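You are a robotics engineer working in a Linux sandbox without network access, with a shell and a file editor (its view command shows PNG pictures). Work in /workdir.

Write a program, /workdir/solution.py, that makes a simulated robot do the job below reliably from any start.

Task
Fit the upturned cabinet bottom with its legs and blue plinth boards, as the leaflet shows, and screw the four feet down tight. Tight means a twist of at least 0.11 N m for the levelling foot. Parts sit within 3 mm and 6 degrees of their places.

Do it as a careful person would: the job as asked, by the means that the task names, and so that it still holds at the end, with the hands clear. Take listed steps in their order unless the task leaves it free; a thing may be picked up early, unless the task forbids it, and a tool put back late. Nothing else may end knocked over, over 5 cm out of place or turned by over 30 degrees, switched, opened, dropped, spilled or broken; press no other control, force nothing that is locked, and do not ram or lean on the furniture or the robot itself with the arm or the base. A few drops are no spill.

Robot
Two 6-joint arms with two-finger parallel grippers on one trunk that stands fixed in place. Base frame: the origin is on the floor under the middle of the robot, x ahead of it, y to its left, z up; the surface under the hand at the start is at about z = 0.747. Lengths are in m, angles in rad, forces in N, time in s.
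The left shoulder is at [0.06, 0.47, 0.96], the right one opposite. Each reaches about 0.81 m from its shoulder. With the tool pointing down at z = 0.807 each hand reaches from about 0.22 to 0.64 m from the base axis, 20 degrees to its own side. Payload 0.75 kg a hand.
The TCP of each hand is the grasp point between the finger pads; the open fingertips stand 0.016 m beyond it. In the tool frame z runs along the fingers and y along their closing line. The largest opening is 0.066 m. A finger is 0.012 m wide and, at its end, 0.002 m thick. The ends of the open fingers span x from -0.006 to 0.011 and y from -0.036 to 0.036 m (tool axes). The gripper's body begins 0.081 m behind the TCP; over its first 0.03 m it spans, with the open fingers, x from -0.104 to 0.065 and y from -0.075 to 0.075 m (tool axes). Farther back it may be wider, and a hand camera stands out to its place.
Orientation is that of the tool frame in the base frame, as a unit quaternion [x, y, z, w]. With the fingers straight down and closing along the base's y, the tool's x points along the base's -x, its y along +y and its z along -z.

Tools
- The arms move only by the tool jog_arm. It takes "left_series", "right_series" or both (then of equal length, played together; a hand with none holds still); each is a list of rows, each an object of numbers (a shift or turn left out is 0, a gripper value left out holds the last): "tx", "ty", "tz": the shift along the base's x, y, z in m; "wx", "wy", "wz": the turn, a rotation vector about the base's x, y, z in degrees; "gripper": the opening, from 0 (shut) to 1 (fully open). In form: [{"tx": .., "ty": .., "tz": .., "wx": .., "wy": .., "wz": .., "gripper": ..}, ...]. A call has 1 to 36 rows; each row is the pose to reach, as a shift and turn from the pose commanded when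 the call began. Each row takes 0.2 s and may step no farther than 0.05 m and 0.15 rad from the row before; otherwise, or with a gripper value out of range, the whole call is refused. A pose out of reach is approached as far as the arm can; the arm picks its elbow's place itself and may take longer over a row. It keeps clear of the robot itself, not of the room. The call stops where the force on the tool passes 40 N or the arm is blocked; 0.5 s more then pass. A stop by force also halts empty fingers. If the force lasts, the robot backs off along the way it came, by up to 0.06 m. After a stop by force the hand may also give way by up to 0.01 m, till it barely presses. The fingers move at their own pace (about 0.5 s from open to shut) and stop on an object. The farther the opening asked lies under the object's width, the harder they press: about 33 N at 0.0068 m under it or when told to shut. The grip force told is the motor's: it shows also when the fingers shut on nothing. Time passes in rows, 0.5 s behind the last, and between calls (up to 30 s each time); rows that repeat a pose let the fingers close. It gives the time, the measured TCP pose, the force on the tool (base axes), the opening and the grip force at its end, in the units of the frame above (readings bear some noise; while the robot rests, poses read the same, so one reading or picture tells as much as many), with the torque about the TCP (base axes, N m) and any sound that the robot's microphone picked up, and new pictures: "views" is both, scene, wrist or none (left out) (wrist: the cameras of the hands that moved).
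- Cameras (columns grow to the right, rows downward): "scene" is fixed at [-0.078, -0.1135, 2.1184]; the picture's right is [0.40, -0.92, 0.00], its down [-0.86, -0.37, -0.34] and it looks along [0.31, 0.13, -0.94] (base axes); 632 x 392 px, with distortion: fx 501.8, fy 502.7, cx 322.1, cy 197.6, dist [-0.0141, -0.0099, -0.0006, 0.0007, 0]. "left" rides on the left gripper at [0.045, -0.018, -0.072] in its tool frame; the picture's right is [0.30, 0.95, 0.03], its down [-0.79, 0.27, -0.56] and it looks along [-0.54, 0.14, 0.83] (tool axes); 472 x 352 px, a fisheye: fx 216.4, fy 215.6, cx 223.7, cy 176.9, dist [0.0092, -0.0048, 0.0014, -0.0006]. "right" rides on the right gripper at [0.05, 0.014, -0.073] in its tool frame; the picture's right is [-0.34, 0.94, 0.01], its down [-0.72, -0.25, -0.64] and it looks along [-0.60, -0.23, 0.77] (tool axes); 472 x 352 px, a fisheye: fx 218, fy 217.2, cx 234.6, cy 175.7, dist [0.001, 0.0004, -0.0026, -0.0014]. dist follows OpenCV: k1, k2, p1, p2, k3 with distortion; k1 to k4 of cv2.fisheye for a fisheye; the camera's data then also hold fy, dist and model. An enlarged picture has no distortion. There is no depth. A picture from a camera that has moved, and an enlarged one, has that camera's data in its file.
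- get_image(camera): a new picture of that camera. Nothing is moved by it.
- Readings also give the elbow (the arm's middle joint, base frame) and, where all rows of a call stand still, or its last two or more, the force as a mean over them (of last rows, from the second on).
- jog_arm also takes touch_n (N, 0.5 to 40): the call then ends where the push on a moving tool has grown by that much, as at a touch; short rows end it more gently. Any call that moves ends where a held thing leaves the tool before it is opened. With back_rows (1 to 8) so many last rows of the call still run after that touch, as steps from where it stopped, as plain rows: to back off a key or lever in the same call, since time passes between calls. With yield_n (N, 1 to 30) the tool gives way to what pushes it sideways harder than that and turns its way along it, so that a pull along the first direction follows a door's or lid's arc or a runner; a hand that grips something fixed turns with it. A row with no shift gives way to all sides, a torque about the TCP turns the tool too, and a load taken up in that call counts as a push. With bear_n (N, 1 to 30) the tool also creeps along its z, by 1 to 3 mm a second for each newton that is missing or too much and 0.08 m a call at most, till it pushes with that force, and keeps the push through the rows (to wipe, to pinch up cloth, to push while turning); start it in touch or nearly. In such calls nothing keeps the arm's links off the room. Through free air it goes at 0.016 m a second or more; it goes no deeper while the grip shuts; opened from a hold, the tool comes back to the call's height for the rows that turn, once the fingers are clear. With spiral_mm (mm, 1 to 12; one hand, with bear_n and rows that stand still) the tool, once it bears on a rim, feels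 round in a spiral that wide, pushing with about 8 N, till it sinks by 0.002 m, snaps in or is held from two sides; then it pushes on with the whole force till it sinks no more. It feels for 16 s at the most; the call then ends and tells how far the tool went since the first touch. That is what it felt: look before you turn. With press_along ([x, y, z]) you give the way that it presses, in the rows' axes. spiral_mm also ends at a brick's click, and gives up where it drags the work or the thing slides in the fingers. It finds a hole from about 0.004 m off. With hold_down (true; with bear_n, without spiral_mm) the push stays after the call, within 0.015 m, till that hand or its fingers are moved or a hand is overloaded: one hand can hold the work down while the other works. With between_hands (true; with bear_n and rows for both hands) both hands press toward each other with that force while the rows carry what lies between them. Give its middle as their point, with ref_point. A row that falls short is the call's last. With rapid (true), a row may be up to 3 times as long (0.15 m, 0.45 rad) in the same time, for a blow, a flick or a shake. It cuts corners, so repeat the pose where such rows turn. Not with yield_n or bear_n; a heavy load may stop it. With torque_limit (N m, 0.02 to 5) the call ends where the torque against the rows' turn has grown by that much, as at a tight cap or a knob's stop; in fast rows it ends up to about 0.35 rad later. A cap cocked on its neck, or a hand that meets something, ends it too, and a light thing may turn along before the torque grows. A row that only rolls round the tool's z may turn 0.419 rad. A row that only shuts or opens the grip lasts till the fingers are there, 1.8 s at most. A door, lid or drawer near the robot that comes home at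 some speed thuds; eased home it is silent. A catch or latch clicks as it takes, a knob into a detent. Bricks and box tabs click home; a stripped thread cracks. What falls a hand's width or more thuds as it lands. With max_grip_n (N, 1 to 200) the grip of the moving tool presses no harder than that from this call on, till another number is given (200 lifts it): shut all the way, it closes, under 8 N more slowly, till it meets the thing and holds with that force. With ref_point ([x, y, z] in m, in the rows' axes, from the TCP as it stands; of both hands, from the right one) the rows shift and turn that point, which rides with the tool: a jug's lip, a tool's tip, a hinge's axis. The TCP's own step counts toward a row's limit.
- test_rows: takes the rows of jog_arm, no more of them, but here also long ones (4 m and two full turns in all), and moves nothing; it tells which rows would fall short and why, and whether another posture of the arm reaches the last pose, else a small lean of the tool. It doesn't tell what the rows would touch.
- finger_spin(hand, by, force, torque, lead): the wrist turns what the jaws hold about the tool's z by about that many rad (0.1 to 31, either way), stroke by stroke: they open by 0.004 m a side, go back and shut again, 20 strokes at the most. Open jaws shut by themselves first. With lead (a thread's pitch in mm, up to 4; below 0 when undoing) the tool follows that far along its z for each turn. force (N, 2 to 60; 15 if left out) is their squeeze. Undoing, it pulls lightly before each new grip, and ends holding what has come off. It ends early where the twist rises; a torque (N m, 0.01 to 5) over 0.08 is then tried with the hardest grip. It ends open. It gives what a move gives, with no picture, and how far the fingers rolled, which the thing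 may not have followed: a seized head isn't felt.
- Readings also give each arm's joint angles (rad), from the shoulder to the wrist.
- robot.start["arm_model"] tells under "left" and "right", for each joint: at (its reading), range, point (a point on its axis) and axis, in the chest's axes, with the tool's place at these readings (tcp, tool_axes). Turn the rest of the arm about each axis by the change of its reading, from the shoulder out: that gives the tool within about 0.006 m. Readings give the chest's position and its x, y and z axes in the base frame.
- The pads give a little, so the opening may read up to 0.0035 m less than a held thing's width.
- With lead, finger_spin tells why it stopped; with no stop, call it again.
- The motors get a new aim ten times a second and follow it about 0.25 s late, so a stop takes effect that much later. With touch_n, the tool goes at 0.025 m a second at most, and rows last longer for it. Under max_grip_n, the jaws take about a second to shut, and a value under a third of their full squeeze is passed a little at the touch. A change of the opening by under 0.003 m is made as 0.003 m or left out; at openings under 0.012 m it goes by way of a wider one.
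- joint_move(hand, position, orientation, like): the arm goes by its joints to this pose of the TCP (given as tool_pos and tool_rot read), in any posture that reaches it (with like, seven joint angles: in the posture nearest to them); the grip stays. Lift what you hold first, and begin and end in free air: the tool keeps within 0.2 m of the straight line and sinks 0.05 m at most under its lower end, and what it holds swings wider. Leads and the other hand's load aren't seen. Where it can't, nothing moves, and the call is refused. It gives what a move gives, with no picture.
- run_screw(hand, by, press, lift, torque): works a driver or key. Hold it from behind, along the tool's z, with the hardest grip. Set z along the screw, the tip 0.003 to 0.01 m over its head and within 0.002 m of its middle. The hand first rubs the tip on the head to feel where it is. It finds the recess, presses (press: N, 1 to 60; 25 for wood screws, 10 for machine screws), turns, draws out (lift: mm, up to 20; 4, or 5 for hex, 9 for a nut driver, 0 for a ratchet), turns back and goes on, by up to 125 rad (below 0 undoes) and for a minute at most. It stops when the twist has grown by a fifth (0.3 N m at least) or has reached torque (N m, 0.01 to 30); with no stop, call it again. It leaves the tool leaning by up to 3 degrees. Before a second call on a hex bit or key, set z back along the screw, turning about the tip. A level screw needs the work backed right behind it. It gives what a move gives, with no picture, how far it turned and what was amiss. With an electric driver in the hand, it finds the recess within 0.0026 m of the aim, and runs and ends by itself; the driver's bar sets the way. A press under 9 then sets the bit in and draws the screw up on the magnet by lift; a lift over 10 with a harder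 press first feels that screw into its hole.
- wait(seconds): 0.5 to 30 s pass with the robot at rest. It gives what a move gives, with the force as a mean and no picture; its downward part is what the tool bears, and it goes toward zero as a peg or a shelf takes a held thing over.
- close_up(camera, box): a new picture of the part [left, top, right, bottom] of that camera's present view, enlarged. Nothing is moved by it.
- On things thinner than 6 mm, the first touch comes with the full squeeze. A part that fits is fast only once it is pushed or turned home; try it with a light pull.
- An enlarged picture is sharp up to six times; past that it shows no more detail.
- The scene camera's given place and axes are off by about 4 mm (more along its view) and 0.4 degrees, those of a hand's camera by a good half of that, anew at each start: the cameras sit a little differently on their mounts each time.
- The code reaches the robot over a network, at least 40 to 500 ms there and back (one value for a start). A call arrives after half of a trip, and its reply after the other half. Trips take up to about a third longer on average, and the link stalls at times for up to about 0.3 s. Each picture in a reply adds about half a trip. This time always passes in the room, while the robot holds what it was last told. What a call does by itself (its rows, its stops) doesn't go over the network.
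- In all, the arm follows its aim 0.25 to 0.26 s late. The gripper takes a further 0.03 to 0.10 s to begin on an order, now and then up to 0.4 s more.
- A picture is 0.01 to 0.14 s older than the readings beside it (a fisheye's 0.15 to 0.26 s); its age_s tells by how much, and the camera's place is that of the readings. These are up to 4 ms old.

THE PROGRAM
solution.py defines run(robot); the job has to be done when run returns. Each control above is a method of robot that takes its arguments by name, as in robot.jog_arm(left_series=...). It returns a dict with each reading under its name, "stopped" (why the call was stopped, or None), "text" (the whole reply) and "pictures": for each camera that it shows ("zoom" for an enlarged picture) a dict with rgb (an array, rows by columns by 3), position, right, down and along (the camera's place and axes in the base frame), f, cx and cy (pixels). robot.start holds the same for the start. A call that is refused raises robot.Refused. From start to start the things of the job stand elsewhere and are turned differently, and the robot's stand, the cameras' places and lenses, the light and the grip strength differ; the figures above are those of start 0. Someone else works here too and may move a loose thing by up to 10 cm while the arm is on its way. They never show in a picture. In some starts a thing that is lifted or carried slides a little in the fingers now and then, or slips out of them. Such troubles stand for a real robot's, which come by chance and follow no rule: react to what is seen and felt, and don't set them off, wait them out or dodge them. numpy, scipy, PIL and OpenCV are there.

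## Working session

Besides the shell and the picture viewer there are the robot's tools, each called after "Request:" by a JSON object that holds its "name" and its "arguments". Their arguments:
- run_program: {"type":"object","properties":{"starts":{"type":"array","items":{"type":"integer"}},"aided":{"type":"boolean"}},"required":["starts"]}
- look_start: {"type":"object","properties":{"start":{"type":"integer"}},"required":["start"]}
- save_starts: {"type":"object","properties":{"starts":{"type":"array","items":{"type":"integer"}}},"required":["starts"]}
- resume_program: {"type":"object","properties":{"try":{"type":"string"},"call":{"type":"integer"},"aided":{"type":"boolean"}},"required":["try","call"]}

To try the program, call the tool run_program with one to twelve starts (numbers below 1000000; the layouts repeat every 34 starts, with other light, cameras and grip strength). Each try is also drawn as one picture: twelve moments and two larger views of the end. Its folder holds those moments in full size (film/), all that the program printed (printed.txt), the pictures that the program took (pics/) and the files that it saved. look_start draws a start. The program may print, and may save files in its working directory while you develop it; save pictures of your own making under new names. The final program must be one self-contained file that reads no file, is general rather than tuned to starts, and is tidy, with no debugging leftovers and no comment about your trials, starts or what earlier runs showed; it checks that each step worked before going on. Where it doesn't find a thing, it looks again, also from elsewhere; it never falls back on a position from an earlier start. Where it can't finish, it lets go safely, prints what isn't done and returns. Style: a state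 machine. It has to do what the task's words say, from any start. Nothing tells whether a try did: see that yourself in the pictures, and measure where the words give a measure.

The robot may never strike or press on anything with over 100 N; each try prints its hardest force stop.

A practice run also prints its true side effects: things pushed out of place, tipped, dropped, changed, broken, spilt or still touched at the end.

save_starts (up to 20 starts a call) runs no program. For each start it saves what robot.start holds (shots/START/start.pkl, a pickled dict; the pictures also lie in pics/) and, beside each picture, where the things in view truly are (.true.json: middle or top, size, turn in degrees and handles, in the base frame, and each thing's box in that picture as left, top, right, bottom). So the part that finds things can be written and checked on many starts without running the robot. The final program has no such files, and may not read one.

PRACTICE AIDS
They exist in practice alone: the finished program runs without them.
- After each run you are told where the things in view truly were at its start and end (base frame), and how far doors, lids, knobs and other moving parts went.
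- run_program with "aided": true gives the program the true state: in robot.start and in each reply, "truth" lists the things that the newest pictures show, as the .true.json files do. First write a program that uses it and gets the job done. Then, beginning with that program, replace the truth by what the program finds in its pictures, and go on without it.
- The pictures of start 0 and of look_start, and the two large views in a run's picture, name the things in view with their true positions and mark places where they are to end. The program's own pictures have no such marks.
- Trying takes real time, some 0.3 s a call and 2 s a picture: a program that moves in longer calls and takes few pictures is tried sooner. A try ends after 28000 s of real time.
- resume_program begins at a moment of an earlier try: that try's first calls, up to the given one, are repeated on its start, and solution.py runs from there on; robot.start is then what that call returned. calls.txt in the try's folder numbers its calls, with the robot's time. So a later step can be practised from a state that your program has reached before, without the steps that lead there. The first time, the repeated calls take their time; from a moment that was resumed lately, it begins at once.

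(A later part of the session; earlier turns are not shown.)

```bash
cd /workdir && sed -n 300,577p src/i_job.py
```

```text
            x, y, distance, yaw = station + (not first) * self.rng.normal(size=4) * [50, 60, 0.02, 30]
            self.use(self.arms[side])
            arm = self.arm
            self.travel(arm.vantage(kit.point(x, y), distance, heading(kit.P[:3, 0]) + (yaw - 90) * DEG), FULL_OPEN)
            view = arm.look()
            views.append(view)
            panel, doubt = kit.shapes['panel'], 2 * arm.calibration.doubt(arm.reading, kit.P[:3, 3])
            if not first:
                self.fix([view], kit.loose_solids())
            elif not self.sight_panel(view, search(panel, kit.P, [view], doubt, tries=30000)):
                self.sight_panel(view, find_panel(view, panel, kit.P[2, 3]))
        if first:
            kit.leaflet = find_leaflet(kit, views)
        self.surveys += 1
        kit.loose = list(filter(kit.slot_of, kit.loose))
        self.scan(views)
        return self.choose

    def inspect(self):
        """Looks round one spot from three sides."""
        self.use(min(self.arms.values(), key=lambda arm: norm(arm.chain.shoulder - self.spot) - 0.05 * (arm is self.arm)))
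        arm, views = self.arm, []
        outward = heading(self.spot - arm.chain.shoulder) + self.rng.uniform(-0.3, 0.3)
        for yaw, distance in ((-1.2, 0.24), (0, 0.28), (1.2, 0.24)):
            target = np.r_[self.spot[:2], self.kit.P[2, 3]] - 0.03 * rot((outward + yaw) * Z) @ X
            self.travel(arm.vantage(target, distance, outward + yaw), FULL_OPEN)
            views.append(arm.look())
            self.fix(views[-1:], self.kit.loose_solids())
        self.scan(views, self.spot, 0.16)
        return self.choose

    def choose(self):
        """Plans the next move for the first open slot. Parts that lie on the panel come first.

        All feet are started before one is tightened, since that twist rocks the other legs."""
        kit = self.kit
        slot = self.slot = min((s for s in kit.slots if not s.done), key=lambda s: s.turned > 300 * DEG, default=None)
        if slot is None:
            return self.review
        if self.arm.clock > TIME_LIMIT or slot.moves > 70:
            return self.finish
        slot.moves += 1
        parts = [part for part in kit.loose if part.kind == slot.kind and kit.slot_of(part) in (slot, None)]
        for group in (list(filter(kit.slot_of, parts)), list(filter(kit.on_panel, parts)), parts):
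            for effort, enough in enumerate((5, 14, np.inf)):
                moves = [self.plan(part, effort) for part in group]
                if any(move.cost < enough for move in moves):
                    self.move, self.part = min(zip(moves, group), key=lambda pair: pair[0].cost)
                    return self.approach
        for self.part in parts:
            if not self.part.inspected and not kit.slot_of(self.part):
                return self.lose(kit.middle(self.part))
        return self.survey if self.surveys < 8 else self.finish

    def approach(self):
        """Brings the open hand over the part, and looks until the part stays where the hand expects it."""
        self.use(self.move.arm)
        arm, part, planned = self.arm, self.part, self.part.T
        way = way_in(part.T @ self.move.grasp)
        self.travel(shift(-1.3 * HOVER * way) @ part.T @ self.move.grasp, self.move.opening)
        tilt = 0.04 if part.T[2, 2] > 0.999 else 0.12
        if self.kit.slot_of(part):
            self.fix([arm.look()], self.kit.loose_solids())
        for attempt in range(5):
            fit = self.locate([arm.zoom(apply(part.T, self.shape.corners), 45)], covariance(6 * MM, [tilt, tilt, 0.08]))
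            if fit.score < GOOD_FIT:
                break
            step, change = gap(part.T, fit.T, self.kit.middle(part)), gap(planned, fit.T, self.kit.middle(part))
            part.T, part.evidence = fit.T, max(part.evidence, 4)
            if norm(change[:3]) > 0.015 or norm(change[3:]) > 0.2:
                return self.choose
            if attempt and norm(step[:3]) < 2.5 * MM:
                return self.grasp
            arm.poise(shift(-0.8 * HOVER * way) @ part.T @ self.move.grasp, way)
        self.let_down()
        return self.verify if self.kit.slot_of(part) else self.lose(self.kit.middle(part))

    def grasp(self):
        arm, part, T = self.arm, self.part, self.part.T @ self.move.grasp
        if arm.descend(T, way_in(T)):
            arm.grip(0)
            if self.holding:
                meant = inv(self.move.grasp)
                across_pads = gap(meant, inv(arm.T) @ part.T, np.zeros(3)) * [1, 0, 1, 0, 1, 0]
                arm.held = inv(arm.calibration.bracket()) @ nudge(meant, across_pads, np.zeros(3))
                return self.centre if self.move.final and self.kit.slot_of(part) else self.carry
            arm.grip(self.move.opening)
        self.withdraw()
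        self.let_down()
        return self.choose

    def carry(self):
        arm, move = self.arm, self.move
        above = shift((0.02 + move.final * self.depth) * Z) @ move.goal
        arrived = self.withdraw() and self.travel(arm.tool_for(above))
        if not arrived and self.holding:
            self.travel(arm.tool_for(above))
        if not self.holding:
            return self.lose(arm.T[:3, 3])
        self.check_hand()
        return self.enter if move.final else self.set_down

    def stow(self):
        """Picks a free place for the part in the hand."""
        arm, terrain = self.arm, self.kit.terrain(self.part)
        stops, tolls = self.stops(self.part, terrain, True)
        costs = pose_costs(arm, arm.tool_for(stops), terrain, self.move.opening) + tolls + 6 * (stops[:, 2, 2] < 0.99)
        costs += self.rng.uniform(0, 0.5, len(costs)) + 3 * (norm(stops[:, :3, 3] - self.move.goal[:3, 3]) < 0.02)
        self.move.goal, self.move.final = stops[costs.argmin()], False
        return self.carry

    def set_down(self):
        """Lowers the part until it stands; where it meets something too soon, another place is tried."""
        self.slot.moves += 1
        self.hover(self.move.goal, 6 * MM + 9 * MM * (self.part.kind in NESTS), tries=2)
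        height = self.press(self.move.goal, 2.5, 3.5 * MM, -8 * MM)
        if not self.holding:
            return self.lose(self.arm.T[:3, 3])
        return self.release if height < 6 * MM or self.slot.moves > 60 else self.stow

    def enter(self):
        """Lines the part up with its opening, and feels whether it goes in."""
        slot, hidden = self.slot, self.slot.kind == 'foot'
        attempt = slot.tries % 9
        slot.tries += 1
        if attempt == 8:
            return self.stow
        opening = self.peek() if hidden else self.move.goal
        self.hover(opening, self.depth + 8 * MM, tries=1)
        view = self.check_hand()
        opening, mouth = (opening, self.feel_rim(opening)) if hidden else (self.sight_opening(view), self.depth)
        aim = shift((attempt > 1) * MM * rot(2.4 * slot.tries * Z) @ X) @ opening
        self.hover(aim, mouth + 4.5 * MM, tries=4)
        height = self.press(aim, PUSHES[slot.kind][0] * (1 + attempt / 8), 3.5 * MM, mouth - 7 * MM)
        self.part.T = shift(height * Z) @ aim
        if not self.holding:
            return self.slipped
        if height > mouth - (1.8 if hidden else 2.5) * MM:
            return self.back_out
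        slot.turned = 0.0
        return self.centre if hidden else self.seat

    def centre(self):
        """Brings a part that stands in its slot upright, and to the slot's middle."""
        arm, goal = self.arm, self.move.goal
        self.part.T = shift(self.offset(goal)[2] * Z) @ goal
        for _ in range(3):
            if norm((apply(arm.carried, self.leads) - apply(goal, self.leads))[:, :2]).max() > (0.7 if self.reviews else 2) * MM:
                arm.line(arm.tool_for(self.part.T), 0.002)
        if not self.reviews:
            return self.screw if self.slot.kind == 'foot' else self.seat
        self.press(goal, 3, 3 * MM)
        return self.release

    def seat(self):
        """Pushes the part home, and harder only while it is seen to go straight."""
        goal = self.move.goal
        aim = shift(gap(self.part.T, goal)[2] * Z) @ self.part.T
        for force in PUSHES[self.slot.kind][1:]:
            height = self.press(aim, force, 5 * MM)
            if not self.holding:
                return self.slipped
            if height > 2 * MM:
                self.check_hand()
            if self.offset(goal)[2] < 2 * MM:
                return self.release
            if norm((apply(self.arm.carried, self.leads) - apply(goal, self.leads))[:, :2]).max() > 2.2 * MM:
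                break
        return self.back_out

    def back_out(self):
        arm = self.arm
        arm.relax()
        arm.line(shift((self.depth + 8 * MM - self.offset(self.move.goal)[2]) * Z) @ arm.T, 0.005)
        return self.enter if self.holding else self.slipped

    def slipped(self):
        """The part has left the hand at its slot."""
        self.part.T, self.arm.held = shift(self.depth / 3 * Z) @ self.move.goal, None
        self.arm.grip(self.grasps.width + 9 * MM)
        self.withdraw()
        return self.verify

    def screw(self):
        """Turns the foot as far as the arm can, or until it takes the full twist; the nearer that is, the slower."""
        arm, slot, T = self.arm, self.slot, self.part.T
        first = arm.carried
        start = arm.tool_for(pose(rot(heading(first[:3, 0]) * Z), T[:3, 3]))

        def helix(angles):
            return shift(np.outer(angles / (2 * np.pi), -THREAD_PITCH * Z)) @ sweep(start, T[:3, 3], angles)
        count = max(6, 3 + stroke_lengths(arm, helix(FULL_TURN), self.kit.terrain(self.part), self.grasps.width + 9 * MM)[3])
        angles = [a for i, a in enumerate(FULL_TURN[1:count]) if i % 2 or slot.turned + a > 800 * DEG]
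        if slot.twists:
            angles = np.union1d(angles, np.arange(1, 16) * DEG)
        stopped = arm.wind(helix(np.array(angles)), self.tip, PUSHES['foot'][0], torque_limit=TWIST)['stopped']
        turned = wrap(heading(first[:3, 0]) - heading(arm.carried[:3, 0]) - 170 * DEG) + 170 * DEG
        slot.turned += turned
        slot.twists = ('torque' in str(stopped)) * (1 + slot.twists * (turned < 35 * DEG))
        return self.release

    def release(self):
        arm = self.arm
        arm.relax()
        self.part.T, arm.held = arm.carried, None
        arm.grip(max(arm.width, self.grasps.width) + 9 * MM)
        self.withdraw()
        if self.move.skew:
            return self.lose(self.kit.middle(self.part))
        return self.verify if self.move.final and (self.part.kind != 'foot' or self.slot.twists > 1) else self.choose

    def verify(self):
        """Sees whether the part stands in its slot and how far in, if need be from other sides."""
        arm, kit, part, slot = self.arm, self.kit, self.part, self.slot
        outward = heading(kit.middle(part) - arm.chain.shoulder)
        for yaw in (0, -0.8, 0.8):
            if yaw:
                self.travel(arm.vantage(kit.middle(part), 0.2, outward + yaw), FULL_OPEN)
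            views = [arm.look(), arm.zoom(apply(part.T, self.shape.corners), 60)]
            self.fix(views, kit.loose_solids())
            fit = self.locate(views, covariance([2 * MM, 2 * MM, 6 * MM], 0.03))
            if fit.score > 0.48:
                break
        else:
            return self.lose(kit.middle(part))
        part.T, misfit = fit.T, kit.misfit(slot, fit.T)
        fast = slot.twists > 1 if part.kind == 'foot' else abs(misfit[5]) < 4 * DEG
        if fast and norm(misfit[:2]) < 2.5 * MM and abs(misfit[2]) < 2.2 * MM and norm(misfit[3:5]) < 4 * DEG:
            slot.done = True
            kit.loose.remove(part)
        return self.choose

    def review(self):
        """Measures feet and boards against the panel from two sides, and reopens the slots of those that are off."""
        kit, views = self.kit, []
        self.use(self.arms['left'])
        arm, base = self.arm, kit.work(edged=('socket',))
        for x, yaw in ((75, -140), (-75, -40)):
            self.travel(arm.vantage(kit.point(x, 0, 40), 0.25, heading(kit.P[:3, 0]) + yaw * DEG), FULL_OPEN)
            pair = [arm.look(), arm.zoom(np.array([kit.point(1.3 * x, y, 70) for y in (-75, 75)]), 30)]
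            views += pair * self.fix(pair, Solids(), base)
        self.reviews += 1
        for kinds in (('foot',), ('long', 'short')):
            for slot in [slot for slot in kit.slots if slot.kind in kinds]:
                self.part = Part(slot.kind, kit.homes(slot)[0], 9, True)
                spread = covariance([2.5 * MM, 2.5 * MM, 0.6 * MM], [0.03, 0.03, 0.015])
                fit = self.fit_part(self.part.T, views, spread, kit.work(slot).solids.moved(kit.P) + kit.loose_solids())
                if fit.score > 0.4 and norm(kit.misfit(slot, fit.T)[:3]) > (1.1 + 0.2 * self.reviews) * MM:
                    self.part.T, slot.done = fit.T, False
                    kit.loose.append(self.part)
            if kit.loose:
                return self.choose if self.reviews < 7 else self.finish
        return self.finish

    def recover(self):
        """After a call that failed: puts away what the hand holds, and looks afresh."""
        if self.arm.held is not None:
            self.part.T = self.arm.carried
            return self.release if self.kit.slot_of(self.part) else self.stow
        return self.survey if self.sightings and self.faults < 5 else self.finish

    def finish(self):
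        self.use(self.arm.other)
        self.use(self.arm.other)


def run(robot):
    job = Job(robot)
    state = job.gauge
    while state and job.faults < 10:
        try:
            state = state()
        except (robot.Refused, ValueError, IndexError, cv2.error) as fault:
            print(f'The step "{state.__name__}" failed: {fault}')
            job.faults += 1
            state = job.recover
    undone = [slot.name for slot in job.kit.slots if not slot.done]
    print('Not done: ' + ', '.join(undone) if undone else 'All parts are fitted and the feet are tight.')
```

```bash
cd /workdir && cat src/g_find.py src/h_kit.py
```

```text
# ---------------------------------------------------------------- finding the panel and the parts

def find_panel(view, shape, level):
    """The panel's pose: a pale rectangle with its holes, sought in the picture as seen from above."""
    pitch, k = 3 * MM, shape.solids.half[0, 0] / DIM['panel_x']
    x, y = np.meshgrid(np.arange(0.05, 0.9, pitch), np.arange(-0.5, 0.7, pitch), indexing='ij')
    ground = np.stack([x, y, np.full_like(x, level)], -1)
    uv = view.project(ground)
    valid = (view.usable(uv) & (view.sample(view.hidden_by(view.fingers).astype(np.float32), uv) == 0)).astype(np.float32)
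    top = view.sample(view.tone, uv)
    pale = np.log(np.maximum(1.5 * top.min(-1) - 0.5 * top.max(-1), 0) + 30)
    cells = np.stack(np.meshgrid(*[np.arange(-62, 63) * pitch / k] * 2, indexing='ij'), -1)

    def mean(image, region):
        region = region.astype(np.float32) / region.sum()
        share = cv2.filter2D(valid, -1, region, borderType=cv2.BORDER_CONSTANT)
        return cv2.filter2D(image * valid, -1, region, borderType=cv2.BORDER_CONSTANT) / np.maximum(share, 0.01), share

    yaws = np.arange(0, 180, 3) * DEG
    scores = []
    for yaw in yaws:
        outside = (abs(cells @ rot(yaw * Z)[:2, :2]) - [DIM['panel_x'], DIM['panel_y']]).max(-1)
        inner, shown = mean(pale, outside < -16)
        scatter = np.sqrt(np.maximum(mean(pale ** 2, outside < -16)[0] - inner ** 2, 0))
        border, share = mean(pale, (outside > 4) & (outside < 24))
        scores.append(np.where(np.minimum(share, shown) > 0.55, (inner - border) / (scatter + 0.1), -1))
    best, which = np.max(scores, 0), np.argmax(scores, 0)
    peaks = np.argwhere(best == cv2.dilate(best, np.ones((15, 15))))
    peaks = peaks[np.argsort(-best[tuple(peaks.T)])[:3]]
    spread = covariance([10 * MM, 10 * MM, 15 * MM], [0.05, 0.05, 0.04])
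    fits = [search(shape, pose(rot(yaws[which[i, j]] * Z), ground[i, j]), [view], spread, tries=20000)
            for i, j in peaks if best[i, j] >= best.max() / 2]
    return max(fits, key=lambda fit: fit.score * min(1, fit.count / 200), default=Fit(pose()))


def find_leaflet(kit, views):
    """The leaflet that leans behind the kit, with a margin round it."""
    def fit(half):
        sheet = block((-half, -1, 0), (half, 0, 290), ANY, 6)
        sheet.edges = sheet.edges[(sheet.edges[:, 1] > -0.5) & (sheet.edges[:, 2] < 250)]
        return search(sheet.scaled(MM), guess, views, spread, tries=8000, keep=4), half + 4
    guess = kit.P @ pose(rot(38 * DEG * X), np.array([0, -155, TABLE_Z]) * kit.k * MM)
    spread = covariance([40 * MM, 12 * MM, MM], [0.015, 0.003, 0.01], kit.P[:3, :3])
    best, half = max(map(fit, (200, 207, 214)), key=lambda pair: pair[0].score)
    return Solids.box((-half, -4, 0), (half, 0, 380)).scaled(MM).moved(best.T)


# Brightness, blueness and greenness of each material, as logarithms against the kit board:
# on an upright face, on one that looks up, and their spread.
PAINTS = np.array([[(-0.95, 0.07, -0.050), (-0.45, 0.12, -0.070), (0.36, 0.10, 0.040)],
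                   [(-0.20, 0.15, -0.060), (0.25, 0.21, -0.080), (0.25, 0.08, 0.035)],
                   [(-0.58, 0.43, -0.040), (-0.10, 0.52, -0.040), (0.28, 0.15, 0.045)],
                   [(-0.22, -0.16, -0.030), (0.55, -0.07, -0.060), (0.28, 0.10, 0.035)]])
WAYS = all_ways(200)


class Template:
    """What a part shows toward each direction: points on its edges, on its faces and just beside it."""

    def __init__(self, shape):
        self.middle = shape.middle
        self.materials = np.intersect1d(shape.faces[:, 6], range(4)).astype(int)
        solids, rng = shape.solids, np.random.default_rng(0)
        cloud = rng.uniform(shape.points.min(0), shape.points.max(0), (400, 3))
        self.core = cloud[solids.distance(cloud) < 0][:14]
        grown = Solids(solids.T, solids.half + 2.5 * MM, solids.is_round)
        edges, faces, beside = [], [], []
        for way in WAYS:
            eye = self.middle + 0.4 * way
            shown = shape.edges[seen_edges(shape, pose(), eye), :6]
            runs = unit(np.cross(shown[:, 3:], way))
            edges.append(self.draw(shown, ((runs @ runs.T) ** 12).sum(1) ** -0.8, 96))
            shown = shape.faces[seen_faces(shape, pose(), eye)]
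            faces.append(self.draw(shown, abs(shown[:, 3:6] @ way), 64))
            ring = (edges[-1][:, :3] + 6 * MM * unit(np.cross(rng.normal(size=(3, 96, 3)), way))).reshape(-1, 3)
            beside.append(thin(ring[~grown.hide(eye, 2 * ring - eye)], 24, True))
        self.edges, self.faces, self.beside = np.array(edges), np.array(faces), np.array(beside)

    @staticmethod
    def draw(rows, weights, count):
        return rows[np.searchsorted(np.cumsum(weights) / weights.sum(), (np.arange(count) + 0.5) / count)]


class Scout:
    """Seeks parts in views whose cameras are known, by their edges and colours."""

    CELL = 6 * MM
    WORTH = dict(long=2.2, short=1.2, leg=1.0, socket=0.9, foot=1.0)

    def __init__(self, kit, views, spot=None, radius=0.0):
        self.kit, self.views, self.close = kit, views, spot is not None
        self.low, self.high = np.array([-0.56, -0.26, -0.03]), np.array([0.56, 0.3, 0.11])
        if self.close:
            self.low[:2], self.high[:2] = at(inv(kit.P), spot)[:2] + [[-radius], [radius]]
        self.rng = np.random.default_rng(len(views))
        self.free, self.paints = [], []
        for view in views:
            free = ~(view.blind | view.hidden_by(view.fingers))
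            self.free.append(np.pad(free, 1))
            self.paints.append(np.pad(self.paint_maps(view, free), ((1, 1), (1, 1), (0, 2), (0, 0))))

    def paint_maps(self, view, free):
        """For each material, upright and looking up: the log odds that a pixel shows it."""
        uv = np.stack(np.indices(free.shape)[::-1], -1)
        x, y, _ = np.moveaxis(apply(inv(self.kit.P), view.on_level(uv, self.kit.point(0, 0, MAT_Z)[2])), -1, 0) / MM
        tone = np.log(view.tone + 5) @ np.array([[1 / 3, -1, -0.5], [1 / 3, 0, 1], [1 / 3, 1, -0.5]], np.float32)
        area = free & (abs(x) < 480) & (abs(y - 25) < 220)
        mat = tone[area & (abs(x) < 350) & (abs(y - 25) < 150) & ((abs(x) > 145) | (abs(y) > 100))]
        maps = np.zeros(free.shape + (4, 2), np.float32)
        if len(mat) > 500:
            tone = tone - np.median(mat[mat[:, 2] > np.median(mat[:, 2])], 0) + [0, 0, 0.015]
            for material, up in np.ndindex(4, 2):
                like = np.exp(-0.5 * norm((tone - PAINTS[material, up]) / PAINTS[material, 2]) ** 2)
                maps[..., material, up] = np.log(0.1 + like / (like[area].mean() + 0.1 * like + 1e-3))
        return maps

    def explain(self, solids):
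        """Takes the pixels that these solids cover out of the search."""
        for view, free in zip(self.views, self.free):
            free[1:-1, 1:-1] &= ~view.hidden_by(solids)

    def evidence(self, kind, poses, tolerance=1):
        """How well the views bear out a part at each pose; tolerance is in pixels."""
        template = self.kit.template(kind)
        total, seen = np.zeros((2, len(poses)))
        for view, free, paint in zip(self.views, self.free, self.paints):
            uv = view.project(at(poses, template.middle))
            index = np.flatnonzero((abs(uv - view.size / 2) < view.size / 2 + 20).all(1))
            T = poses[index]
            sight = at(inv(T), view.eye) - template.middle
            way, weight = (sight @ WAYS.T).argmax(1), np.minimum(0.4 / norm(sight), 1) ** 2
            edges, faces, beside = (rows[way, ::tolerance] for rows in (template.edges, template.faces, template.beside))
            votes, cells = edge_votes(view, edges, T, tolerance)
            lines = ((votes - 0.36 - 0.05 * tolerance) * free[cells]).mean(1)
            seen[index] += weight * free[cells].mean(1)
            cells = view.cells(view.project(apply(T, faces[..., :3])))
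            up = (faces[..., 3:6] * T[:, None, 2, :3]).sum(2) > 0.45
            colours = (paint[cells + (faces[..., 6].astype(int), up.astype(int))] * free[cells]).mean(1)
            cells = view.cells(view.project(apply(T, beside)))
            spill = (paint[cells][:, :, template.materials].max((2, 3), initial=0) * free[cells]).mean(1)
            total[index] += weight * np.maximum(5 * lines + 0.6 * colours - 0.8 * spill, -0.6)
        sunk = self.kit.depth_in_ground(apply(poses, self.kit.shapes[kind].corners)).max(1)
        return (2 * total / np.sqrt(seen + 0.5) - 0.6 * (poses[:, 2, 2] < 0.9999)
                - np.maximum(sunk - 3 * MM * tolerance, 0) / (5 * MM) - self.kit.letdowns_near(kind, poses))

    def seeds(self, kind, tilted, count):
        """Random poses of a part at rest, where the pictures show its colours."""
        kit, template, rng = self.kit, self.kit.template(kind), self.rng
        grid = np.stack(np.meshgrid(*map(np.arange, self.low, self.high, [self.CELL] * 3), indexing='ij'), -1)
        points = apply(kit.P, grid.reshape(-1, 3))
        votes = -9.0 * kit.leaflet.hide(kit.point(0, 0, 400), points)
        for view, free, paint in zip(self.views, self.free, self.paints):
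            odds = cv2.GaussianBlur(paint[:, :, template.materials].max((2, 3), initial=-1.5) * free, (0, 0), 2)
            votes += odds[view.cells(view.project(points))]
        votes = np.clip(votes, -3, 2.5).reshape(grid.shape[:3])
        weights = np.exp(np.minimum(votes[:, :, 2:12].max(2), 2.5)).ravel()
        n = 12 * count
        centres = grid[:, :, 0].reshape(-1, 3)[rng.choice(len(weights), n, p=weights / weights.sum())]
        tilts = rng.uniform(-np.pi, np.pi, (n, 1)) * np.eye(3)[rng.integers(1 + (kind == 'socket'), size=n)]
        tilts[::2] = np.outer(rng.choice(LYING[kind], n // 2) * DEG, X)
        R = rot(rng.uniform(-np.pi, np.pi, (n, 1)) * Z) @ rot(tilted * tilts)
        centres[:, 2] = rng.uniform(TABLE_Z, 0, n) * MM - (R[:, 2] @ (kit.shapes[kind].corners - template.middle).T).min(1)
        poses = pose(R, centres - R @ template.middle)
        cells = np.clip(np.rint((apply(poses, template.core) - self.low) / self.CELL).astype(int), 0, np.array(votes.shape) - 1)
        scores = votes[tuple(cells.T)].mean(0)
        _, place = np.unique(np.rint(centres[:, :2] / 0.015) @ [1000, 1], return_inverse=True)
        order = np.lexsort((-scores, place))
        rank = np.arange(n) - np.searchsorted(place[order], place[order])
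        return kit.P @ poses[order[np.argsort(rank / (0.002 * count) - scores[order])[:count]]]

    def distinct(self, kind, poses, scores, count, each):
        """The best poses, of which only so many may lie at one place."""
        order = np.argsort(-scores)[:10 * count + 3000]
        centres = at(poses[order], self.kit.shapes[kind].middle)
        chosen = []
        while len(order) and len(chosen) < count:
            near = norm(centres - centres[0]) < 0.02
            chosen += list(order[near][:each])
            order, centres = order[~near], centres[~near]
        return poses[chosen]

    def climb(self, kind, poses, rounds):
        """Improves poses by random steps; those that stand upright stay so."""
        shape = self.kit.shapes[kind]
        swing = min(0.3, 0.012 / norm(shape.corners - shape.middle).max())
        scatter = np.array([1.5 * MM / swing, 5 * MM, 4 * MM, 0.3, swing, swing])
        for tolerance, size, count, each in rounds:
            poses = self.distinct(kind, poses, self.evidence(kind, poses, tolerance), count, each)
            steps = self.rng.normal(size=(24, len(poses), 6)) * scatter * size * (self.rng.random((24, len(poses), 6)) < 0.6)
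            steps[:2] = 0
            steps[1, :, 5] = np.pi / 2
            steps[:, poses[:, 2, 2] > 0.9999, 3:5] = 0
            poses = (poses @ nudge(pose(), steps.reshape(-1, 6), shape.middle).reshape(24, -1, 4, 4)).reshape(-1, 4, 4)
        return self.distinct(kind, poses, self.evidence(kind, poses), 12, 1)

    def candidates(self, kind, tilted):
        in_slots = [shift(height * MM * Z) @ self.kit.homes(slot)[0] for slot in self.kit.slots
                    if slot.kind == kind and not slot.done for height in np.arange(0, slot.depth, 3)]
        return self.climb(kind, np.r_[self.seeds(kind, tilted, 30000 if tilted else 15000), in_slots],
                          ((3, 1, 200, 10), (2, 0.6, 100, 6), (2, 0.5, 60, 4), (1, 0.3, 40, 3), (1, 0.2, 24, 2)))

    def polish(self, kind, T):
        """The best pose of a part that lies about here, upright or not."""
        middle = self.kit.shapes[kind].middle
        steps = self.rng.normal(size=(3000, 6)) * [5 * MM, 5 * MM, 8 * MM, 0.5, 0.5, 0.5]
        steps[1500:, 3:] = np.outer(self.rng.uniform(-np.pi, np.pi, 1500), T[:3, 0])
        rounds = ((2, 0.8, 20, 20), (1, 0.5, 12, 12)) + ((1, 0.3, 6, 6), (1, 0.15, 4, 4)) * 2
        best = np.array([self.climb(kind, poses, rounds)[0] for poses in (T[None], nudge(T, steps, at(T, middle)))])
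        return best[self.evidence(kind, best).argmax()]

    def find(self, wanted):
        """Up to the wanted number of parts of each kind: the clear ones first, then those that lie askew."""
        wanted, found = dict(wanted), []
        for tilts, least in (((0,), 3.5), ((0, 1), 2.2)):
            pool = {kind: np.concatenate([self.candidates(kind, t) for t in tilts]) for kind in wanted if wanted[kind]}
            while any(wanted.values()):
                scores = {kind: self.evidence(kind, pool[kind]) for kind in wanted if wanted[kind]}
                scores = {kind: s for kind, s in scores.items() if s.max() > least}
                if not scores:
                    break
                kind = max(scores, key=lambda kind: self.WORTH[kind] * scores[kind].max())
                T = self.polish(kind, pool[kind][scores[kind].argmax()])
                if kind == 'short' and T[2, 2] < 0:
                    T = T @ self.kit.shapes[kind].flip
                found.append(Part(kind, T, self.evidence(kind, T[None])[0], self.close))
                self.explain(self.kit.shapes[kind].solids.moved(T))
                wanted[kind] -= 1
        return found


# ---------------------------------------------------------------- what is known of the work

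class Part:
    """A loose part: its pose, the evidence on which it was found, and whether that was from near by."""

    def __init__(self, kind, T, evidence, inspected):
        self.kind, self.T, self.evidence, self.inspected = kind, T, evidence, inspected


class Slot:
    """Where a part belongs: its pose on the panel, how many turns of it fit, how deep it goes in,
    and the points of the part that enter first."""

    def __init__(self, name, kind, place, yaw, turns, depth, *leads):
        self.name, self.kind, self.turns = name, kind, turns
        self.place, self.yaw, self.depth, self.leads = np.array(place, float), yaw, depth, np.array(leads, float)
        self.rise = 85 if kind in ('long', 'short') else depth + 25
        self.done = False
        self.moves = self.tries = self.twists = self.turned = 0


def list_slots():
    """The leaflet's steps in their order, each with its far row first."""
    d = DIM
    sides, rows = ((1, 'left'), (-1, 'right')), ((-1, 'far'), (1, 'near'))
    corners = [(f'{row} {side}', i * d['leg_x'], j * d['leg_y']) for j, row in rows for i, side in sides]
    leg_top = d['floor_z'] + d['leg_z']
    collars = [(i * d['leg_x'], d['collar_y'], d['collar_low']) for i, _ in sides]
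    tongues = [(i * d['short_x'], 0, 0) for i, _ in sides]
    return ([Slot(n + ' socket', 'socket', (x, y, 0), 0, 2, d['dowel_z'], -d['dowel_z'] * Z) for n, x, y in corners]
            + [Slot(n + ' leg', 'leg', (x, y, d['floor_z']), 0, 4, d['cup_z'] - d['floor_z'], 0 * Z) for n, x, y in corners]
            + [Slot(n + ' long board', 'long', (0, j * (d['leg_y'] + d['collar_y']), 0), np.pi * (j > 0), 1,
                    leg_top - d['collar_low'], *collars) for j, n in rows]
            + [Slot(n + ' short board', 'short', (i * d['groove_x'], 0, 0), np.pi / 2, 2, d['board_z'], *tongues)
               for i, n in sides]
            + [Slot(n + ' foot', 'foot', (x, y, leg_top), 0, 24, d['stem_z'], -d['stem_z'] * Z) for n, x, y in corners])


class Kit:
    """The panel's pose P, the kit's scale k, the slots and the loose parts.

    Letdowns note where a part was not found or could not be taken, and with which pose of the hand."""

    def __init__(self):
        self.models = build_shapes(DIM)
        self.slots, self.loose, self.letdowns, self.leaflet = list_slots(), [], [], Solids()
        self.settle(pose(), 0.96)

    def settle(self, P, k):
        self.P, self.k = P, k
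        self.shapes = {kind: shape.scaled(k * MM) for kind, shape in self.models.items()}
        self.fittings = kit_fittings().scaled(k * MM).moved(P)
        self._templates, self._grasps = {}, {}

    def template(self, kind):
        if kind not in self._templates:
            self._templates[kind] = Template(self.shapes[kind])
        return self._templates[kind]

    def grasps(self, kind):
        if kind not in self._grasps:
            self._grasps[kind] = Grasps(kind, self.shapes[kind], self.k)
        return self._grasps[kind]

    def point(self, x, y, z=0):
        return at(self.P, np.array([x, y, z]) * self.k * MM)

    def middle(self, part):
        return at(part.T, self.shapes[part.kind].middle)

    def homes(self, slot):
        """The poses in which a part is right in this slot."""
        yaws = slot.yaw + np.arange(slot.turns) * 2 * np.pi / slot.turns
        return self.P @ pose(rot(np.outer(yaws, Z)), slot.place * self.k * MM)

    def misfit(self, slot, T):
        """The step from the nearest right pose in a slot to this one."""
        homes = self.homes(slot)
        steps = gap(homes, T, at(homes, self.shapes[slot.kind].middle))
        return steps[norm(steps[:, 3:]).argmin()]

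    def started(self, slot, part):
        """Whether a loose part stands in this slot, all the way or not."""
        step = self.misfit(slot, part.T)
        sway, mouth = np.array([13, slot.depth + 4] if slot.turned else [7, slot.depth - 2]) * self.k * MM
        return part.kind == slot.kind and norm(step[:2]) < sway and step[2] < mouth and norm(step[3:]) < 14 * DEG

    def slot_of(self, part):
        return next((slot for slot in self.slots if not slot.done and self.started(slot, part)), None)

    def on_panel(self, part):
        return (abs(at(inv(self.P), self.middle(part))[:2]) < self.shapes['panel'].solids.half[0, :2]).all()

    def mate(self, point):
        """The slot of the fitted part that is nearest to a point, if one is near."""
        near = [(self.shapes[s.kind].solids.moved(self.homes(s)[0]).distance(point), s) for s in self.slots if s.done]
        return min(near + [(0.02, None)], key=lambda pair: pair[0])[1]

    def work(self, but=None, edged=('socket', 'leg', 'long', 'short')):
        """The panel with all that is fitted, as one shape that has the edges of these kinds only."""
        work = self.shapes['panel']
        for slot in self.slots:
            if slot.done and slot is not but:
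                shape = self.shapes[slot.kind].moved(inv(self.P) @ self.homes(slot)[0])
                work += shape if slot.kind in edged else Shape(shape.solids)
        return work

    def loose_solids(self, but=None):
        return sum((self.shapes[p.kind].solids.moved(p.T) for p in self.loose if p is not but), Solids())

    def solids(self, but=None):
        return self.fittings + self.leaflet + self.work().solids.moved(self.P) + self.loose_solids(but)

    def terrain(self, but=None):
        return Terrain(self.solids(but), self.point(0, 0, TABLE_Z)[2])

    def depth_in_ground(self, points):
        x, y, z = np.moveaxis(apply(inv(self.P), points), -1, 0) / (self.k * MM)
        return (np.where((abs(x) < 375) & (abs(y - 25) < 160), MAT_Z, TABLE_Z) - z) * MM

    def missing(self):
        """How many parts of each kind are needed but not found."""
        counts = {kind: 0 for kind in Scout.WORTH}
        for slot in self.slots:
            counts[slot.kind] += not slot.done
        for part in self.loose:
            counts[part.kind] -= 1
        return counts

    def letdowns_near(self, kind, poses):
        middles = at(poses, self.shapes[kind].middle)
        return sum(1.0 * (norm(middles - spot) < 0.02) for which, spot, _ in self.letdowns if which == kind)

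    def shunning(self, tools):
        """Added costs for poses of the hand that are like one that has failed."""
        steps = [gap(tool, tools) for _, _, tool in self.letdowns]
        return sum(3.0 * ((norm(s[:, :3]) < 0.015) & (norm(s[:, 3:]) < 0.4)) for s in steps) + np.zeros(len(tools))
```

```bash
cd /workdir && cat src/e_arm.py src/d_kin.py
```

```text
# ---------------------------------------------------------------- one arm with its gripper and camera

FULL_OPEN = 0.066
DOWN = np.diag([-1.0, 1.0, -1.0])
DEAD_BAND = np.array([4.5, 11.5, 7.0, 2.3, 1.0, 6.0]) * 1e-3

# The ends of a finger's straight edges in millimetres, in the tool's frame with y counted from the pad.
FINGER_EDGES = np.array([[(-1.53, 0, 15.01), (-27.18, 7.01, -56.71)], [(-1.5, 0, 15.62), (8.0, 0, 15.74)],
                         [(8.55, 1.75, 15.41), (17.24, 20.81, -28.21)], [(1.08, 2.12, -5.17), (-17.66, 7.17, -57.69)],
                         [(2.76, 2.22, -5.39), (10.69, 6.05, -44.87)], [(-16.0, 7.07, -56.01), (3.0, 7.21, -56.02)]])


def finger_wires(width):
    rows = []
    for side in (-1, 1):
        for a, b in (FINGER_EDGES * MM + width / 2 * Y) * [1, side, 1]:
            points = a + np.outer(spaced(0.08, 0.92, min(0.14, 2.5 * MM / norm(b - a))), b - a)
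            rows.append(rows_of(points, unit(b - a), -side * Y, -side * Y, 0))
    return Shape(edges=np.vstack(rows), faces=rows_of([(0.05, 0, -0.07)], Z, ANY))


def finger_section(z):
    """Lowest x, highest x and thickness of a finger at this place along the tool."""
    d = 16 * MM - z
    return -2 * MM - 0.35 * d, 9.5 * MM + 0.23 * d, min(2.2 * MM + 0.43 * d, 30 * MM)


def finger_solids(width):
    solids = Solids()
    ends = np.array([16, 10, 3, -5, -15, -27, -42, -60]) * MM
    for z1, z0 in zip(ends, ends[1:]):
        x0, x1, thick = finger_section(z0)
        for side in (-1, 1):
            solids += Solids.box((x0, side * (width / 2 + (16 * MM - z1) / 11), z0),
                                 (x1, side * (width / 2 + thick), z1 + MM))
    for side in (-1, 1):
        solids += Solids.box((-15 * MM, side * (width / 2 + 2 * MM), -81 * MM), (15 * MM, side * 75 * MM, -57 * MM))
    return solids


class Arm:
    """Moves one hand to poses given in the world that the cameras see."""

    def __init__(self, robot, side):
        self.robot, self.side, self.other = robot, side, None
        start = robot.start
        self.chain = Chain(start['arm_model'][side], np.array(start['chest position']))
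        self.play, self.held = np.zeros(6), None
        self.reading = self._read(start)
        self.told_mount = inv(self.reading) @ View(start['pictures'][side]).T
        self.calibration = Calibration(self.chain, self.told_mount)
        self._absorb(start)
        self._anchor()
        self.lens = self._view(start['pictures'][side])

    def _read(self, reply):
        return pose(Rotation.from_quat(reply[self.side + '_tool_rot']).as_matrix(), reply[self.side + '_tool_pos'])

    def _absorb(self, reply):
        before, self.reading = self.reading, self._read(reply)
        self.calibration.moved(self.chain.angles(self.reading) - self.chain.angles(before))
        self.clock, self.width = reply['clock'], reply[self.side + '_gripper_width']
        self.force = np.array(reply[self.side + '_force'])
        self.torque = np.array(reply[self.side + '_torque'])

    @property
    def T(self):
        return self.calibration.tool(self.reading)

    @property
    def camera(self):
        return self.calibration.camera(self.reading)

    def slack(self, T):
        return self.chain.slack(self.calibration.reading_for(T))

    def _command(self, q, play):
        return self.chain.tool(q + play - self.chain.sag(q))

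    def _anchor(self):
        """Takes the place where the arm has come to rest as the one that it was sent to."""
        self.command, self.load = self._command(self.chain.angles(self.reading), self.play), 0.0

    def jog(self, steps, width=None, **options):
        """Plays rows given as steps from the present command, and keeps track of that command."""
        rows = [dict(zip(('tx', 'ty', 'tz', 'wx', 'wy', 'wz'), map(float, np.r_[s[:3], s[3:] / DEG]))) for s in steps]
        if width is not None:
            rows[0]['gripper'] = float(np.clip(width / FULL_OPEN, 0, 1))
        reply = self.robot.jog_arm(**{self.side + '_series': rows}, **options)
        self._absorb(reply)
        self.command = nudge(self.command, np.asarray(steps[-1], float))
        if reply['stopped']:
            self.other._absorb(reply)
            for arm in (self, self.other):
                arm.play = arm.play / 2
                arm._anchor()
        return reply

    def follow(self, joints, width=None, free=True, **options):
        """Moves through these joint readings, making up for the joints' friction and sag."""
        plays = [self.play]
        for change in np.diff(np.r_[[self.chain.angles(self.reading)], joints], axis=0):
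            plays.append(np.clip(plays[-1] + 8 * change, -DEAD_BAND, DEAD_BAND))
        path = [self.command]
        for command in self._command(joints, np.array(plays[1:])):
            last, step = path[-1], gap(path[-1], command)
            n = int(np.ceil(max(norm(step[:3]) / 0.048, norm(step[3:]) / 0.145, 0.1)))
            path += [nudge(last, step * i / n) for i in range(1, n + 1)]
        for i in range(1, len(path), 36):
            reply = self.jog(gap(self.command, np.array(path[i:i + 36])), width, **options)
            if reply['stopped']:
                return reply
        self.play = plays[-1]
        if free and abs(self.force[2]) < 9:
            error = gap(self.chain.tool(joints[-1]), self.reading)
            self.command = nudge(self.command, (0.7 if norm(error[:3]) < 4 * MM else 0.9) * error)
        return reply

    def joints(self, T):
        return self.chain.angles(self.calibration.reading_for(T), 2.5 * MM)

    def straight(self, T, pace, start=None):
        """The joint readings along a straight line to a pose, at so much a row."""
        here = self.T if start is None else start
        step = gap(here, T)
        n = int(np.ceil(max(norm(step[:3]) / pace, norm(step[3:]) / min(0.12, 8 * pace), 0.1)))
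        return self.joints(nudge(here, np.outer(np.arange(1, n + 1) / n, step)))

    def swing(self, T, riders, level, width=None):
        """Goes to a pose by the joints, keeping these points of the tool over a level on the way."""
        def raised(poses):
            return shift(np.maximum(level - apply(poses, riders)[..., 2].min(-1), 0)[..., None] * Z) @ poses
        here = self.T
        a, b = self.joints(raised(here)), self.joints(raised(T))
        n = int(abs(b - a) @ [17, 17, 12, 6, 6, 7] / 1.3) + 1
        across = self.calibration.tool(self.chain.tool(a + np.outer(np.arange(1, n + 1) / n, b - a)))
        return self.follow(np.r_[self.straight(raised(here), 0.02), self.joints(raised(across)),
                                 self.straight(T, 0.02, raised(T))], width)

    def vantage(self, target, distance, yaw):
        """A pose from which the camera has the target in the part of its picture that the fingers leave free."""
        mount = self.calibration.mount
        outward = rot(heading(target - self.chain.shoulder) * Z) @ -Y
        R = rot(np.outer(np.arange(0, 61, 5) * DEG, outward)) @ rot(yaw * Z) @ DOWN
        poses = pose(R, target - R @ at(mount, distance * unit(np.array([0, -0.33, 1]))))
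        return poses[np.minimum(self.slack(poses), 0.015).argmax()]

    def line(self, T, pace=0.02, width=None, **options):
        return self.follow(self.straight(T, pace), width, **options)

    def poise(self, T, way=-Z, point=(0, 0, 0), within=1.5 * MM, tries=3):
        """Comes to a pose with every joint already turning as it will along the way beyond."""
        q = self.joints(T)
        onward = self.joints(shift(5 * MM * way) @ T) - q
        run_up = onward + np.where(onward < -2e-4, -1, 1) * (0.4 * DEAD_BAND + 0.003)
        for _ in range(tries):
            lead_in = self.straight(self.chain.tool(q - run_up) @ inv(self.chain.tool(q)) @ T, 0.015)[:-1]
            if self.follow(np.r_[lead_in, q - np.outer([1, 1, 0.6, 0.3, 0, 0], run_up)])['stopped']:
                break
            error = gap(self.T, T, at(self.T, point))
            if norm(np.cross(error[:3], way)) < within and abs(error[:3] @ way) < 3 * MM and norm(error[3:]) < 0.7 * DEG:
                break
            if self.force @ way < -12:
                break

    def descend(self, T, way):
        """Goes along the way to a pose, with a second go if it ends off it; tells whether it got there."""
        for _ in range(2):
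            stopped = self.line(T, 0.008, free=False)['stopped']
            short = gap(self.T, T)[:3] @ way
            if stopped or (short > 3 * MM and self.force @ way < -9):
                return False
            self._anchor()
            if abs(short) < 2.5 * MM:
                break
        return short < 5 * MM

    def push(self, T, point, force, step):
        """Goes down toward a pose, pressing harder where it is held up, up to this force.

        Each joint is led by what the force bends it, so that nothing is shoved sideways."""
        levers = self.chain.levers(T, point) @ -Z
        bend = levers * self.chain.SOFTNESS
        stiffness = 1 / (levers @ bend)
        left = (at(self.T, point) - at(T, point))[2]
        for _ in range(40):
            if self.load >= force or left < 0:
                break
            stride = min(step, (force - self.load) / stiffness + MM, left + MM)
            q = self.joints(shift((left - stride / 2) * Z) @ T) + bend * (self.load + stiffness * stride / 2)
            if self.follow(np.array([q, q]), free=False)['stopped']:
                break
            before, left = left, (at(self.T, point) - at(T, point))[2]
            self.load = max(0.0, self.load + stiffness * (stride - before + left))

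    def wind(self, poses, point, force, **options):
        """Goes through these poses while bearing down on a point of the tool with this force."""
        bend = np.array([self.chain.levers(T, point) @ -Z for T in poses]) * self.chain.SOFTNESS
        return self.follow(self.joints(poses) + force * bend, free=False, **options)

    def relax(self):
        """Stops pressing, and stays where it is."""
        self.play, self.load = np.zeros(6), 0.0
        step = gap(self.command, self._command(self.chain.angles(self.reading), self.play))
        self.jog(np.outer([0.33, 0.67, 1], step))

    def grip(self, width, **options):
        return self.jog(np.zeros((2, 6)), width, **options)

    @property
    def carried(self):
        """The pose of the part in the hand; held is that pose as the camera sees it."""
        return self.camera @ self.held

    def tool_for(self, T):
        return T @ inv(self.held) @ inv(self.calibration.bracket())

    def _view(self, picture):
        view = View(picture)
        view.arm = self
        view.reading = self.reading = view.T @ inv(self.told_mount)
        view.shade(finger_solids(self.width).moved(inv(self.calibration.bracket())))
        view.T = self.camera
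        return view

    def look(self):
        self.lens = self._view(self.robot.get_image(camera=self.side)['pictures'][self.side])
        return self.lens

    def gauge(self):
        """Measures by the fingers how the camera truly sits on the hand; tells whether it saw them."""
        view = self.look()
        view.T, view.riders = self.told_mount, Solids()
        fit = search(finger_wires(self.width), pose(), [view], covariance(2.7 * MM, 0.005), tries=8000)
        if fit.score > 0.72:
            self.calibration.remount(inv(fit.T) @ self.told_mount)
        return fit.score > 0.72

    def zoom(self, points, margin=12):
        """An enlarged picture that holds these points."""
        self.lens.T = self.camera
        uv = np.clip(self.lens.project(points), 0, self.lens.size)
        half = np.clip((uv.max(0) - uv.min(0)).max() / 2 + margin, 60, 172)
        middle = np.clip((uv.max(0) + uv.min(0)) / 2, half, self.lens.size - half)
        box = [int(c) for c in np.r_[middle - half, middle + half]]
        return self._view(self.robot.close_up(camera=self.side, box=box)['pictures']['zoom'])


# ---------------------------------------------------------------- the arms' kinematics

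class Chain:
    """One arm. Its angles are heading, shoulder lift, elbow bend, forearm roll, wrist bend and spin."""

    SOFTNESS = np.array([3.2, 3.2, 2.4, 14, 9.5, 14]) * 1e-3

    def __init__(self, model, chest):
        points = np.array(model['point']) + chest
        self.shoulder = points[1]
        self.upper = norm(points[3] - points[1])
        self.fore = norm(points[5] - points[3])
        self.hand = norm(np.array(model['tcp']) + chest - points[5])
        self.reach = self.upper + self.fore - 6 * MM
        self.low = np.array([-2.6, -0.6, 0.0, -1.9, 0.3, -2.95])
        self.high = np.array([2.6, 2.6, 2.6, 1.9, 2.1, 2.95])

    def wrist(self, T):
        return T[..., :3, 3] - self.hand * T[..., :3, 2]

    def angles(self, T, spare=1e-6):
        """Inverse kinematics with the elbow up; a pose out of reach gets the arm all but stretched."""
        w = self.wrist(T) - self.shoulder
        a, b = self.upper, self.fore
        d = np.clip(norm(w), 0.05, a + b - spare)
        head = heading(w)
        bend = np.arccos((d * d - a * a - b * b) / (2 * a * b))
        lift = np.arctan2(w[..., 2], norm(w[..., :2])) + np.arctan2(b * np.sin(bend), a + b * np.cos(bend))
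        forearm = rot(head[..., None] * Z) @ rot((bend - lift)[..., None] * Y)
        M = np.swapaxes(forearm, -1, -2) @ T[..., :3, :3]
        pitch = np.arccos(np.clip(M[..., 0, 2], -1, 1))
        roll = np.arctan2(M[..., 1, 2], -M[..., 2, 2])
        spin = np.arctan2(M[..., 0, 1], -M[..., 0, 0])
        return np.stack([head, lift, bend, roll, pitch, spin], -1)

    def links(self, q):
        """The frames at the six joints, their axes, and the tool's pose."""
        q = np.asarray(q, float)
        frames, axes = [], []
        T = shift(self.shoulder)
        for i, (length, axis) in enumerate(((0, Z), (0, -Y), (self.upper, Y), (self.fore, X), (0, Y), (0, X))):
            T = T @ shift(length * X) @ turn(q[..., i, None] * axis)
            frames.append(T)
            axes.append(T[..., :3, :3] @ axis)
        return np.stack(frames, -3), np.stack(axes, -2), T @ shift(self.hand * X) @ turn(np.pi / 2 * Y)

    def tool(self, q):
        return self.links(q)[2]

    def sag(self, q):
        """How far the arm's own weight pulls each joint from its command."""
        frames, axes, T = self.links(q)
        joints = frames[..., :3, 3]
        masses = ((0.8, 1, (joints[..., 1, :] + joints[..., 2, :]) / 2),
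                  (0.6, 2, (joints[..., 2, :] + joints[..., 3, :]) / 2),
                  (0.9, 5, at(T, (-0.01, 0, -0.11))))
        torque = sum(mass * (np.arange(6) <= last) * (np.cross(p[..., None, :] - joints, -9.8 * Z) * axes).sum(-1)
                     for mass, last, p in masses)
        return torque * self.SOFTNESS

    def levers(self, T, point):
        """How a point of the tool moves with each joint."""
        frames, axes, T = self.links(self.angles(T))
        return np.cross(axes, at(T, point) - frames[:, :3, 3])

    def slack(self, T):
        """How far, in metres of reach, a pose lies inside what the arm can do."""
        q = self.angles(T)
        limits = 0.2 * np.minimum(q - self.low, self.high - q)[..., [0, 1, 3, 4, 5]].min(-1)
        wrist = self.wrist(T)
        distance, off_trunk = norm(wrist - self.shoulder), norm(wrist * [1, 0.5, 0]) - 0.17
        return np.min([self.reach - distance, distance - 0.2, off_trunk, limits], 0)


SLIDE = covariance([15 * MM, 15 * MM, MM], [0.004, 0.004, 0.05])


class Calibration:
    """Kalman filter for what lies between an arm's readings and the world that the cameras see.

    The state holds the joints' offsets, the pose of the stand, that of the camera on its
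    bracket, and a remainder that only lasts while the arm stays where it is."""

    LASTING = np.r_[0.025, 0.015, 0.015, 0.045, 0.045, 0.04, [7 * MM] * 3, [0.007] * 3, [3 * MM] * 3, [0.004] * 3]
    PASSING = np.array([1.5, 1.5, 2.0, 4.0, 4.0, 5.0]) * 1e-3
    PIVOT = np.array([0.45, 0.1, 0.78])

    def __init__(self, chain, mount):
        self.chain, self.mount, self.prior = chain, mount, np.r_[self.LASTING, self.PASSING]
        self.reset()

    def remount(self, mount):
        self.mount, self.prior[12:15] = mount, 0.4 * MM
        self.reset()

    def reset(self):
        self.state = np.zeros(24)
        self.spread = np.diag(self.prior ** 2)

    def tool(self, reading, state=None):
        x = self.state if state is None else state
        q = self.chain.angles(reading)
        T = self.chain.tool(q + x[..., :6] + x[..., 18:]) @ inv(self.chain.tool(q)) @ reading
        return nudge(T, x[..., 6:12], self.PIVOT)

    def bracket(self, state=None):
        return nudge(self.mount, (self.state if state is None else state)[..., 12:18])

    def camera(self, reading, state=None):
        return self.tool(reading, state) @ self.bracket(state)

    def reading_for(self, T, rounds=4):
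        reading = T
        for _ in range(rounds):
            reading = reading @ inv(self.tool(reading)) @ T
        return reading

    def moved(self, joint_change):
        keep = np.r_[np.ones(18), np.full(6, np.exp(-norm(joint_change) / 0.5 - 0.02))]
        self.state = self.state * keep
        self.spread = self.spread * np.outer(keep, keep)
        self.spread[18:, 18:] += np.diag(self.PASSING ** 2 * (1 - keep[18:] ** 2))

    def loosen(self):
        """Allows for the kit having slid on the table."""
        self.spread[6:12, 6:12] += SLIDE

    def slope(self, reading, pivot):
        cameras = self.camera(reading, self.state + 1e-5 * np.eye(24))
        return gap(self.camera(reading), cameras, pivot).T / 1e-5

    def doubt(self, reading, pivot):
        """The covariance of where the camera sees a thing at the pivot."""
        H = self.slope(reading, pivot)
        return H @ self.spread @ H.T

    def update(self, reading, camera, noise, pivot):
        """Takes in a measured pose of the camera; gives the surprise in standard deviations."""
        start = self.state
        for _ in range(3):
            H = self.slope(reading, pivot)
            expected = H @ self.spread @ H.T + noise
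            gain = self.spread @ H.T @ np.linalg.inv(expected)
            surprise = gap(self.camera(reading), camera, pivot) + H @ (self.state - start)
            self.state = start + gain @ surprise
        self.spread = (np.eye(24) - gain @ H) @ self.spread
        self.spread = (self.spread + self.spread.T) / 2
        return np.linalg.solve(np.linalg.cholesky(expected), surprise)
```

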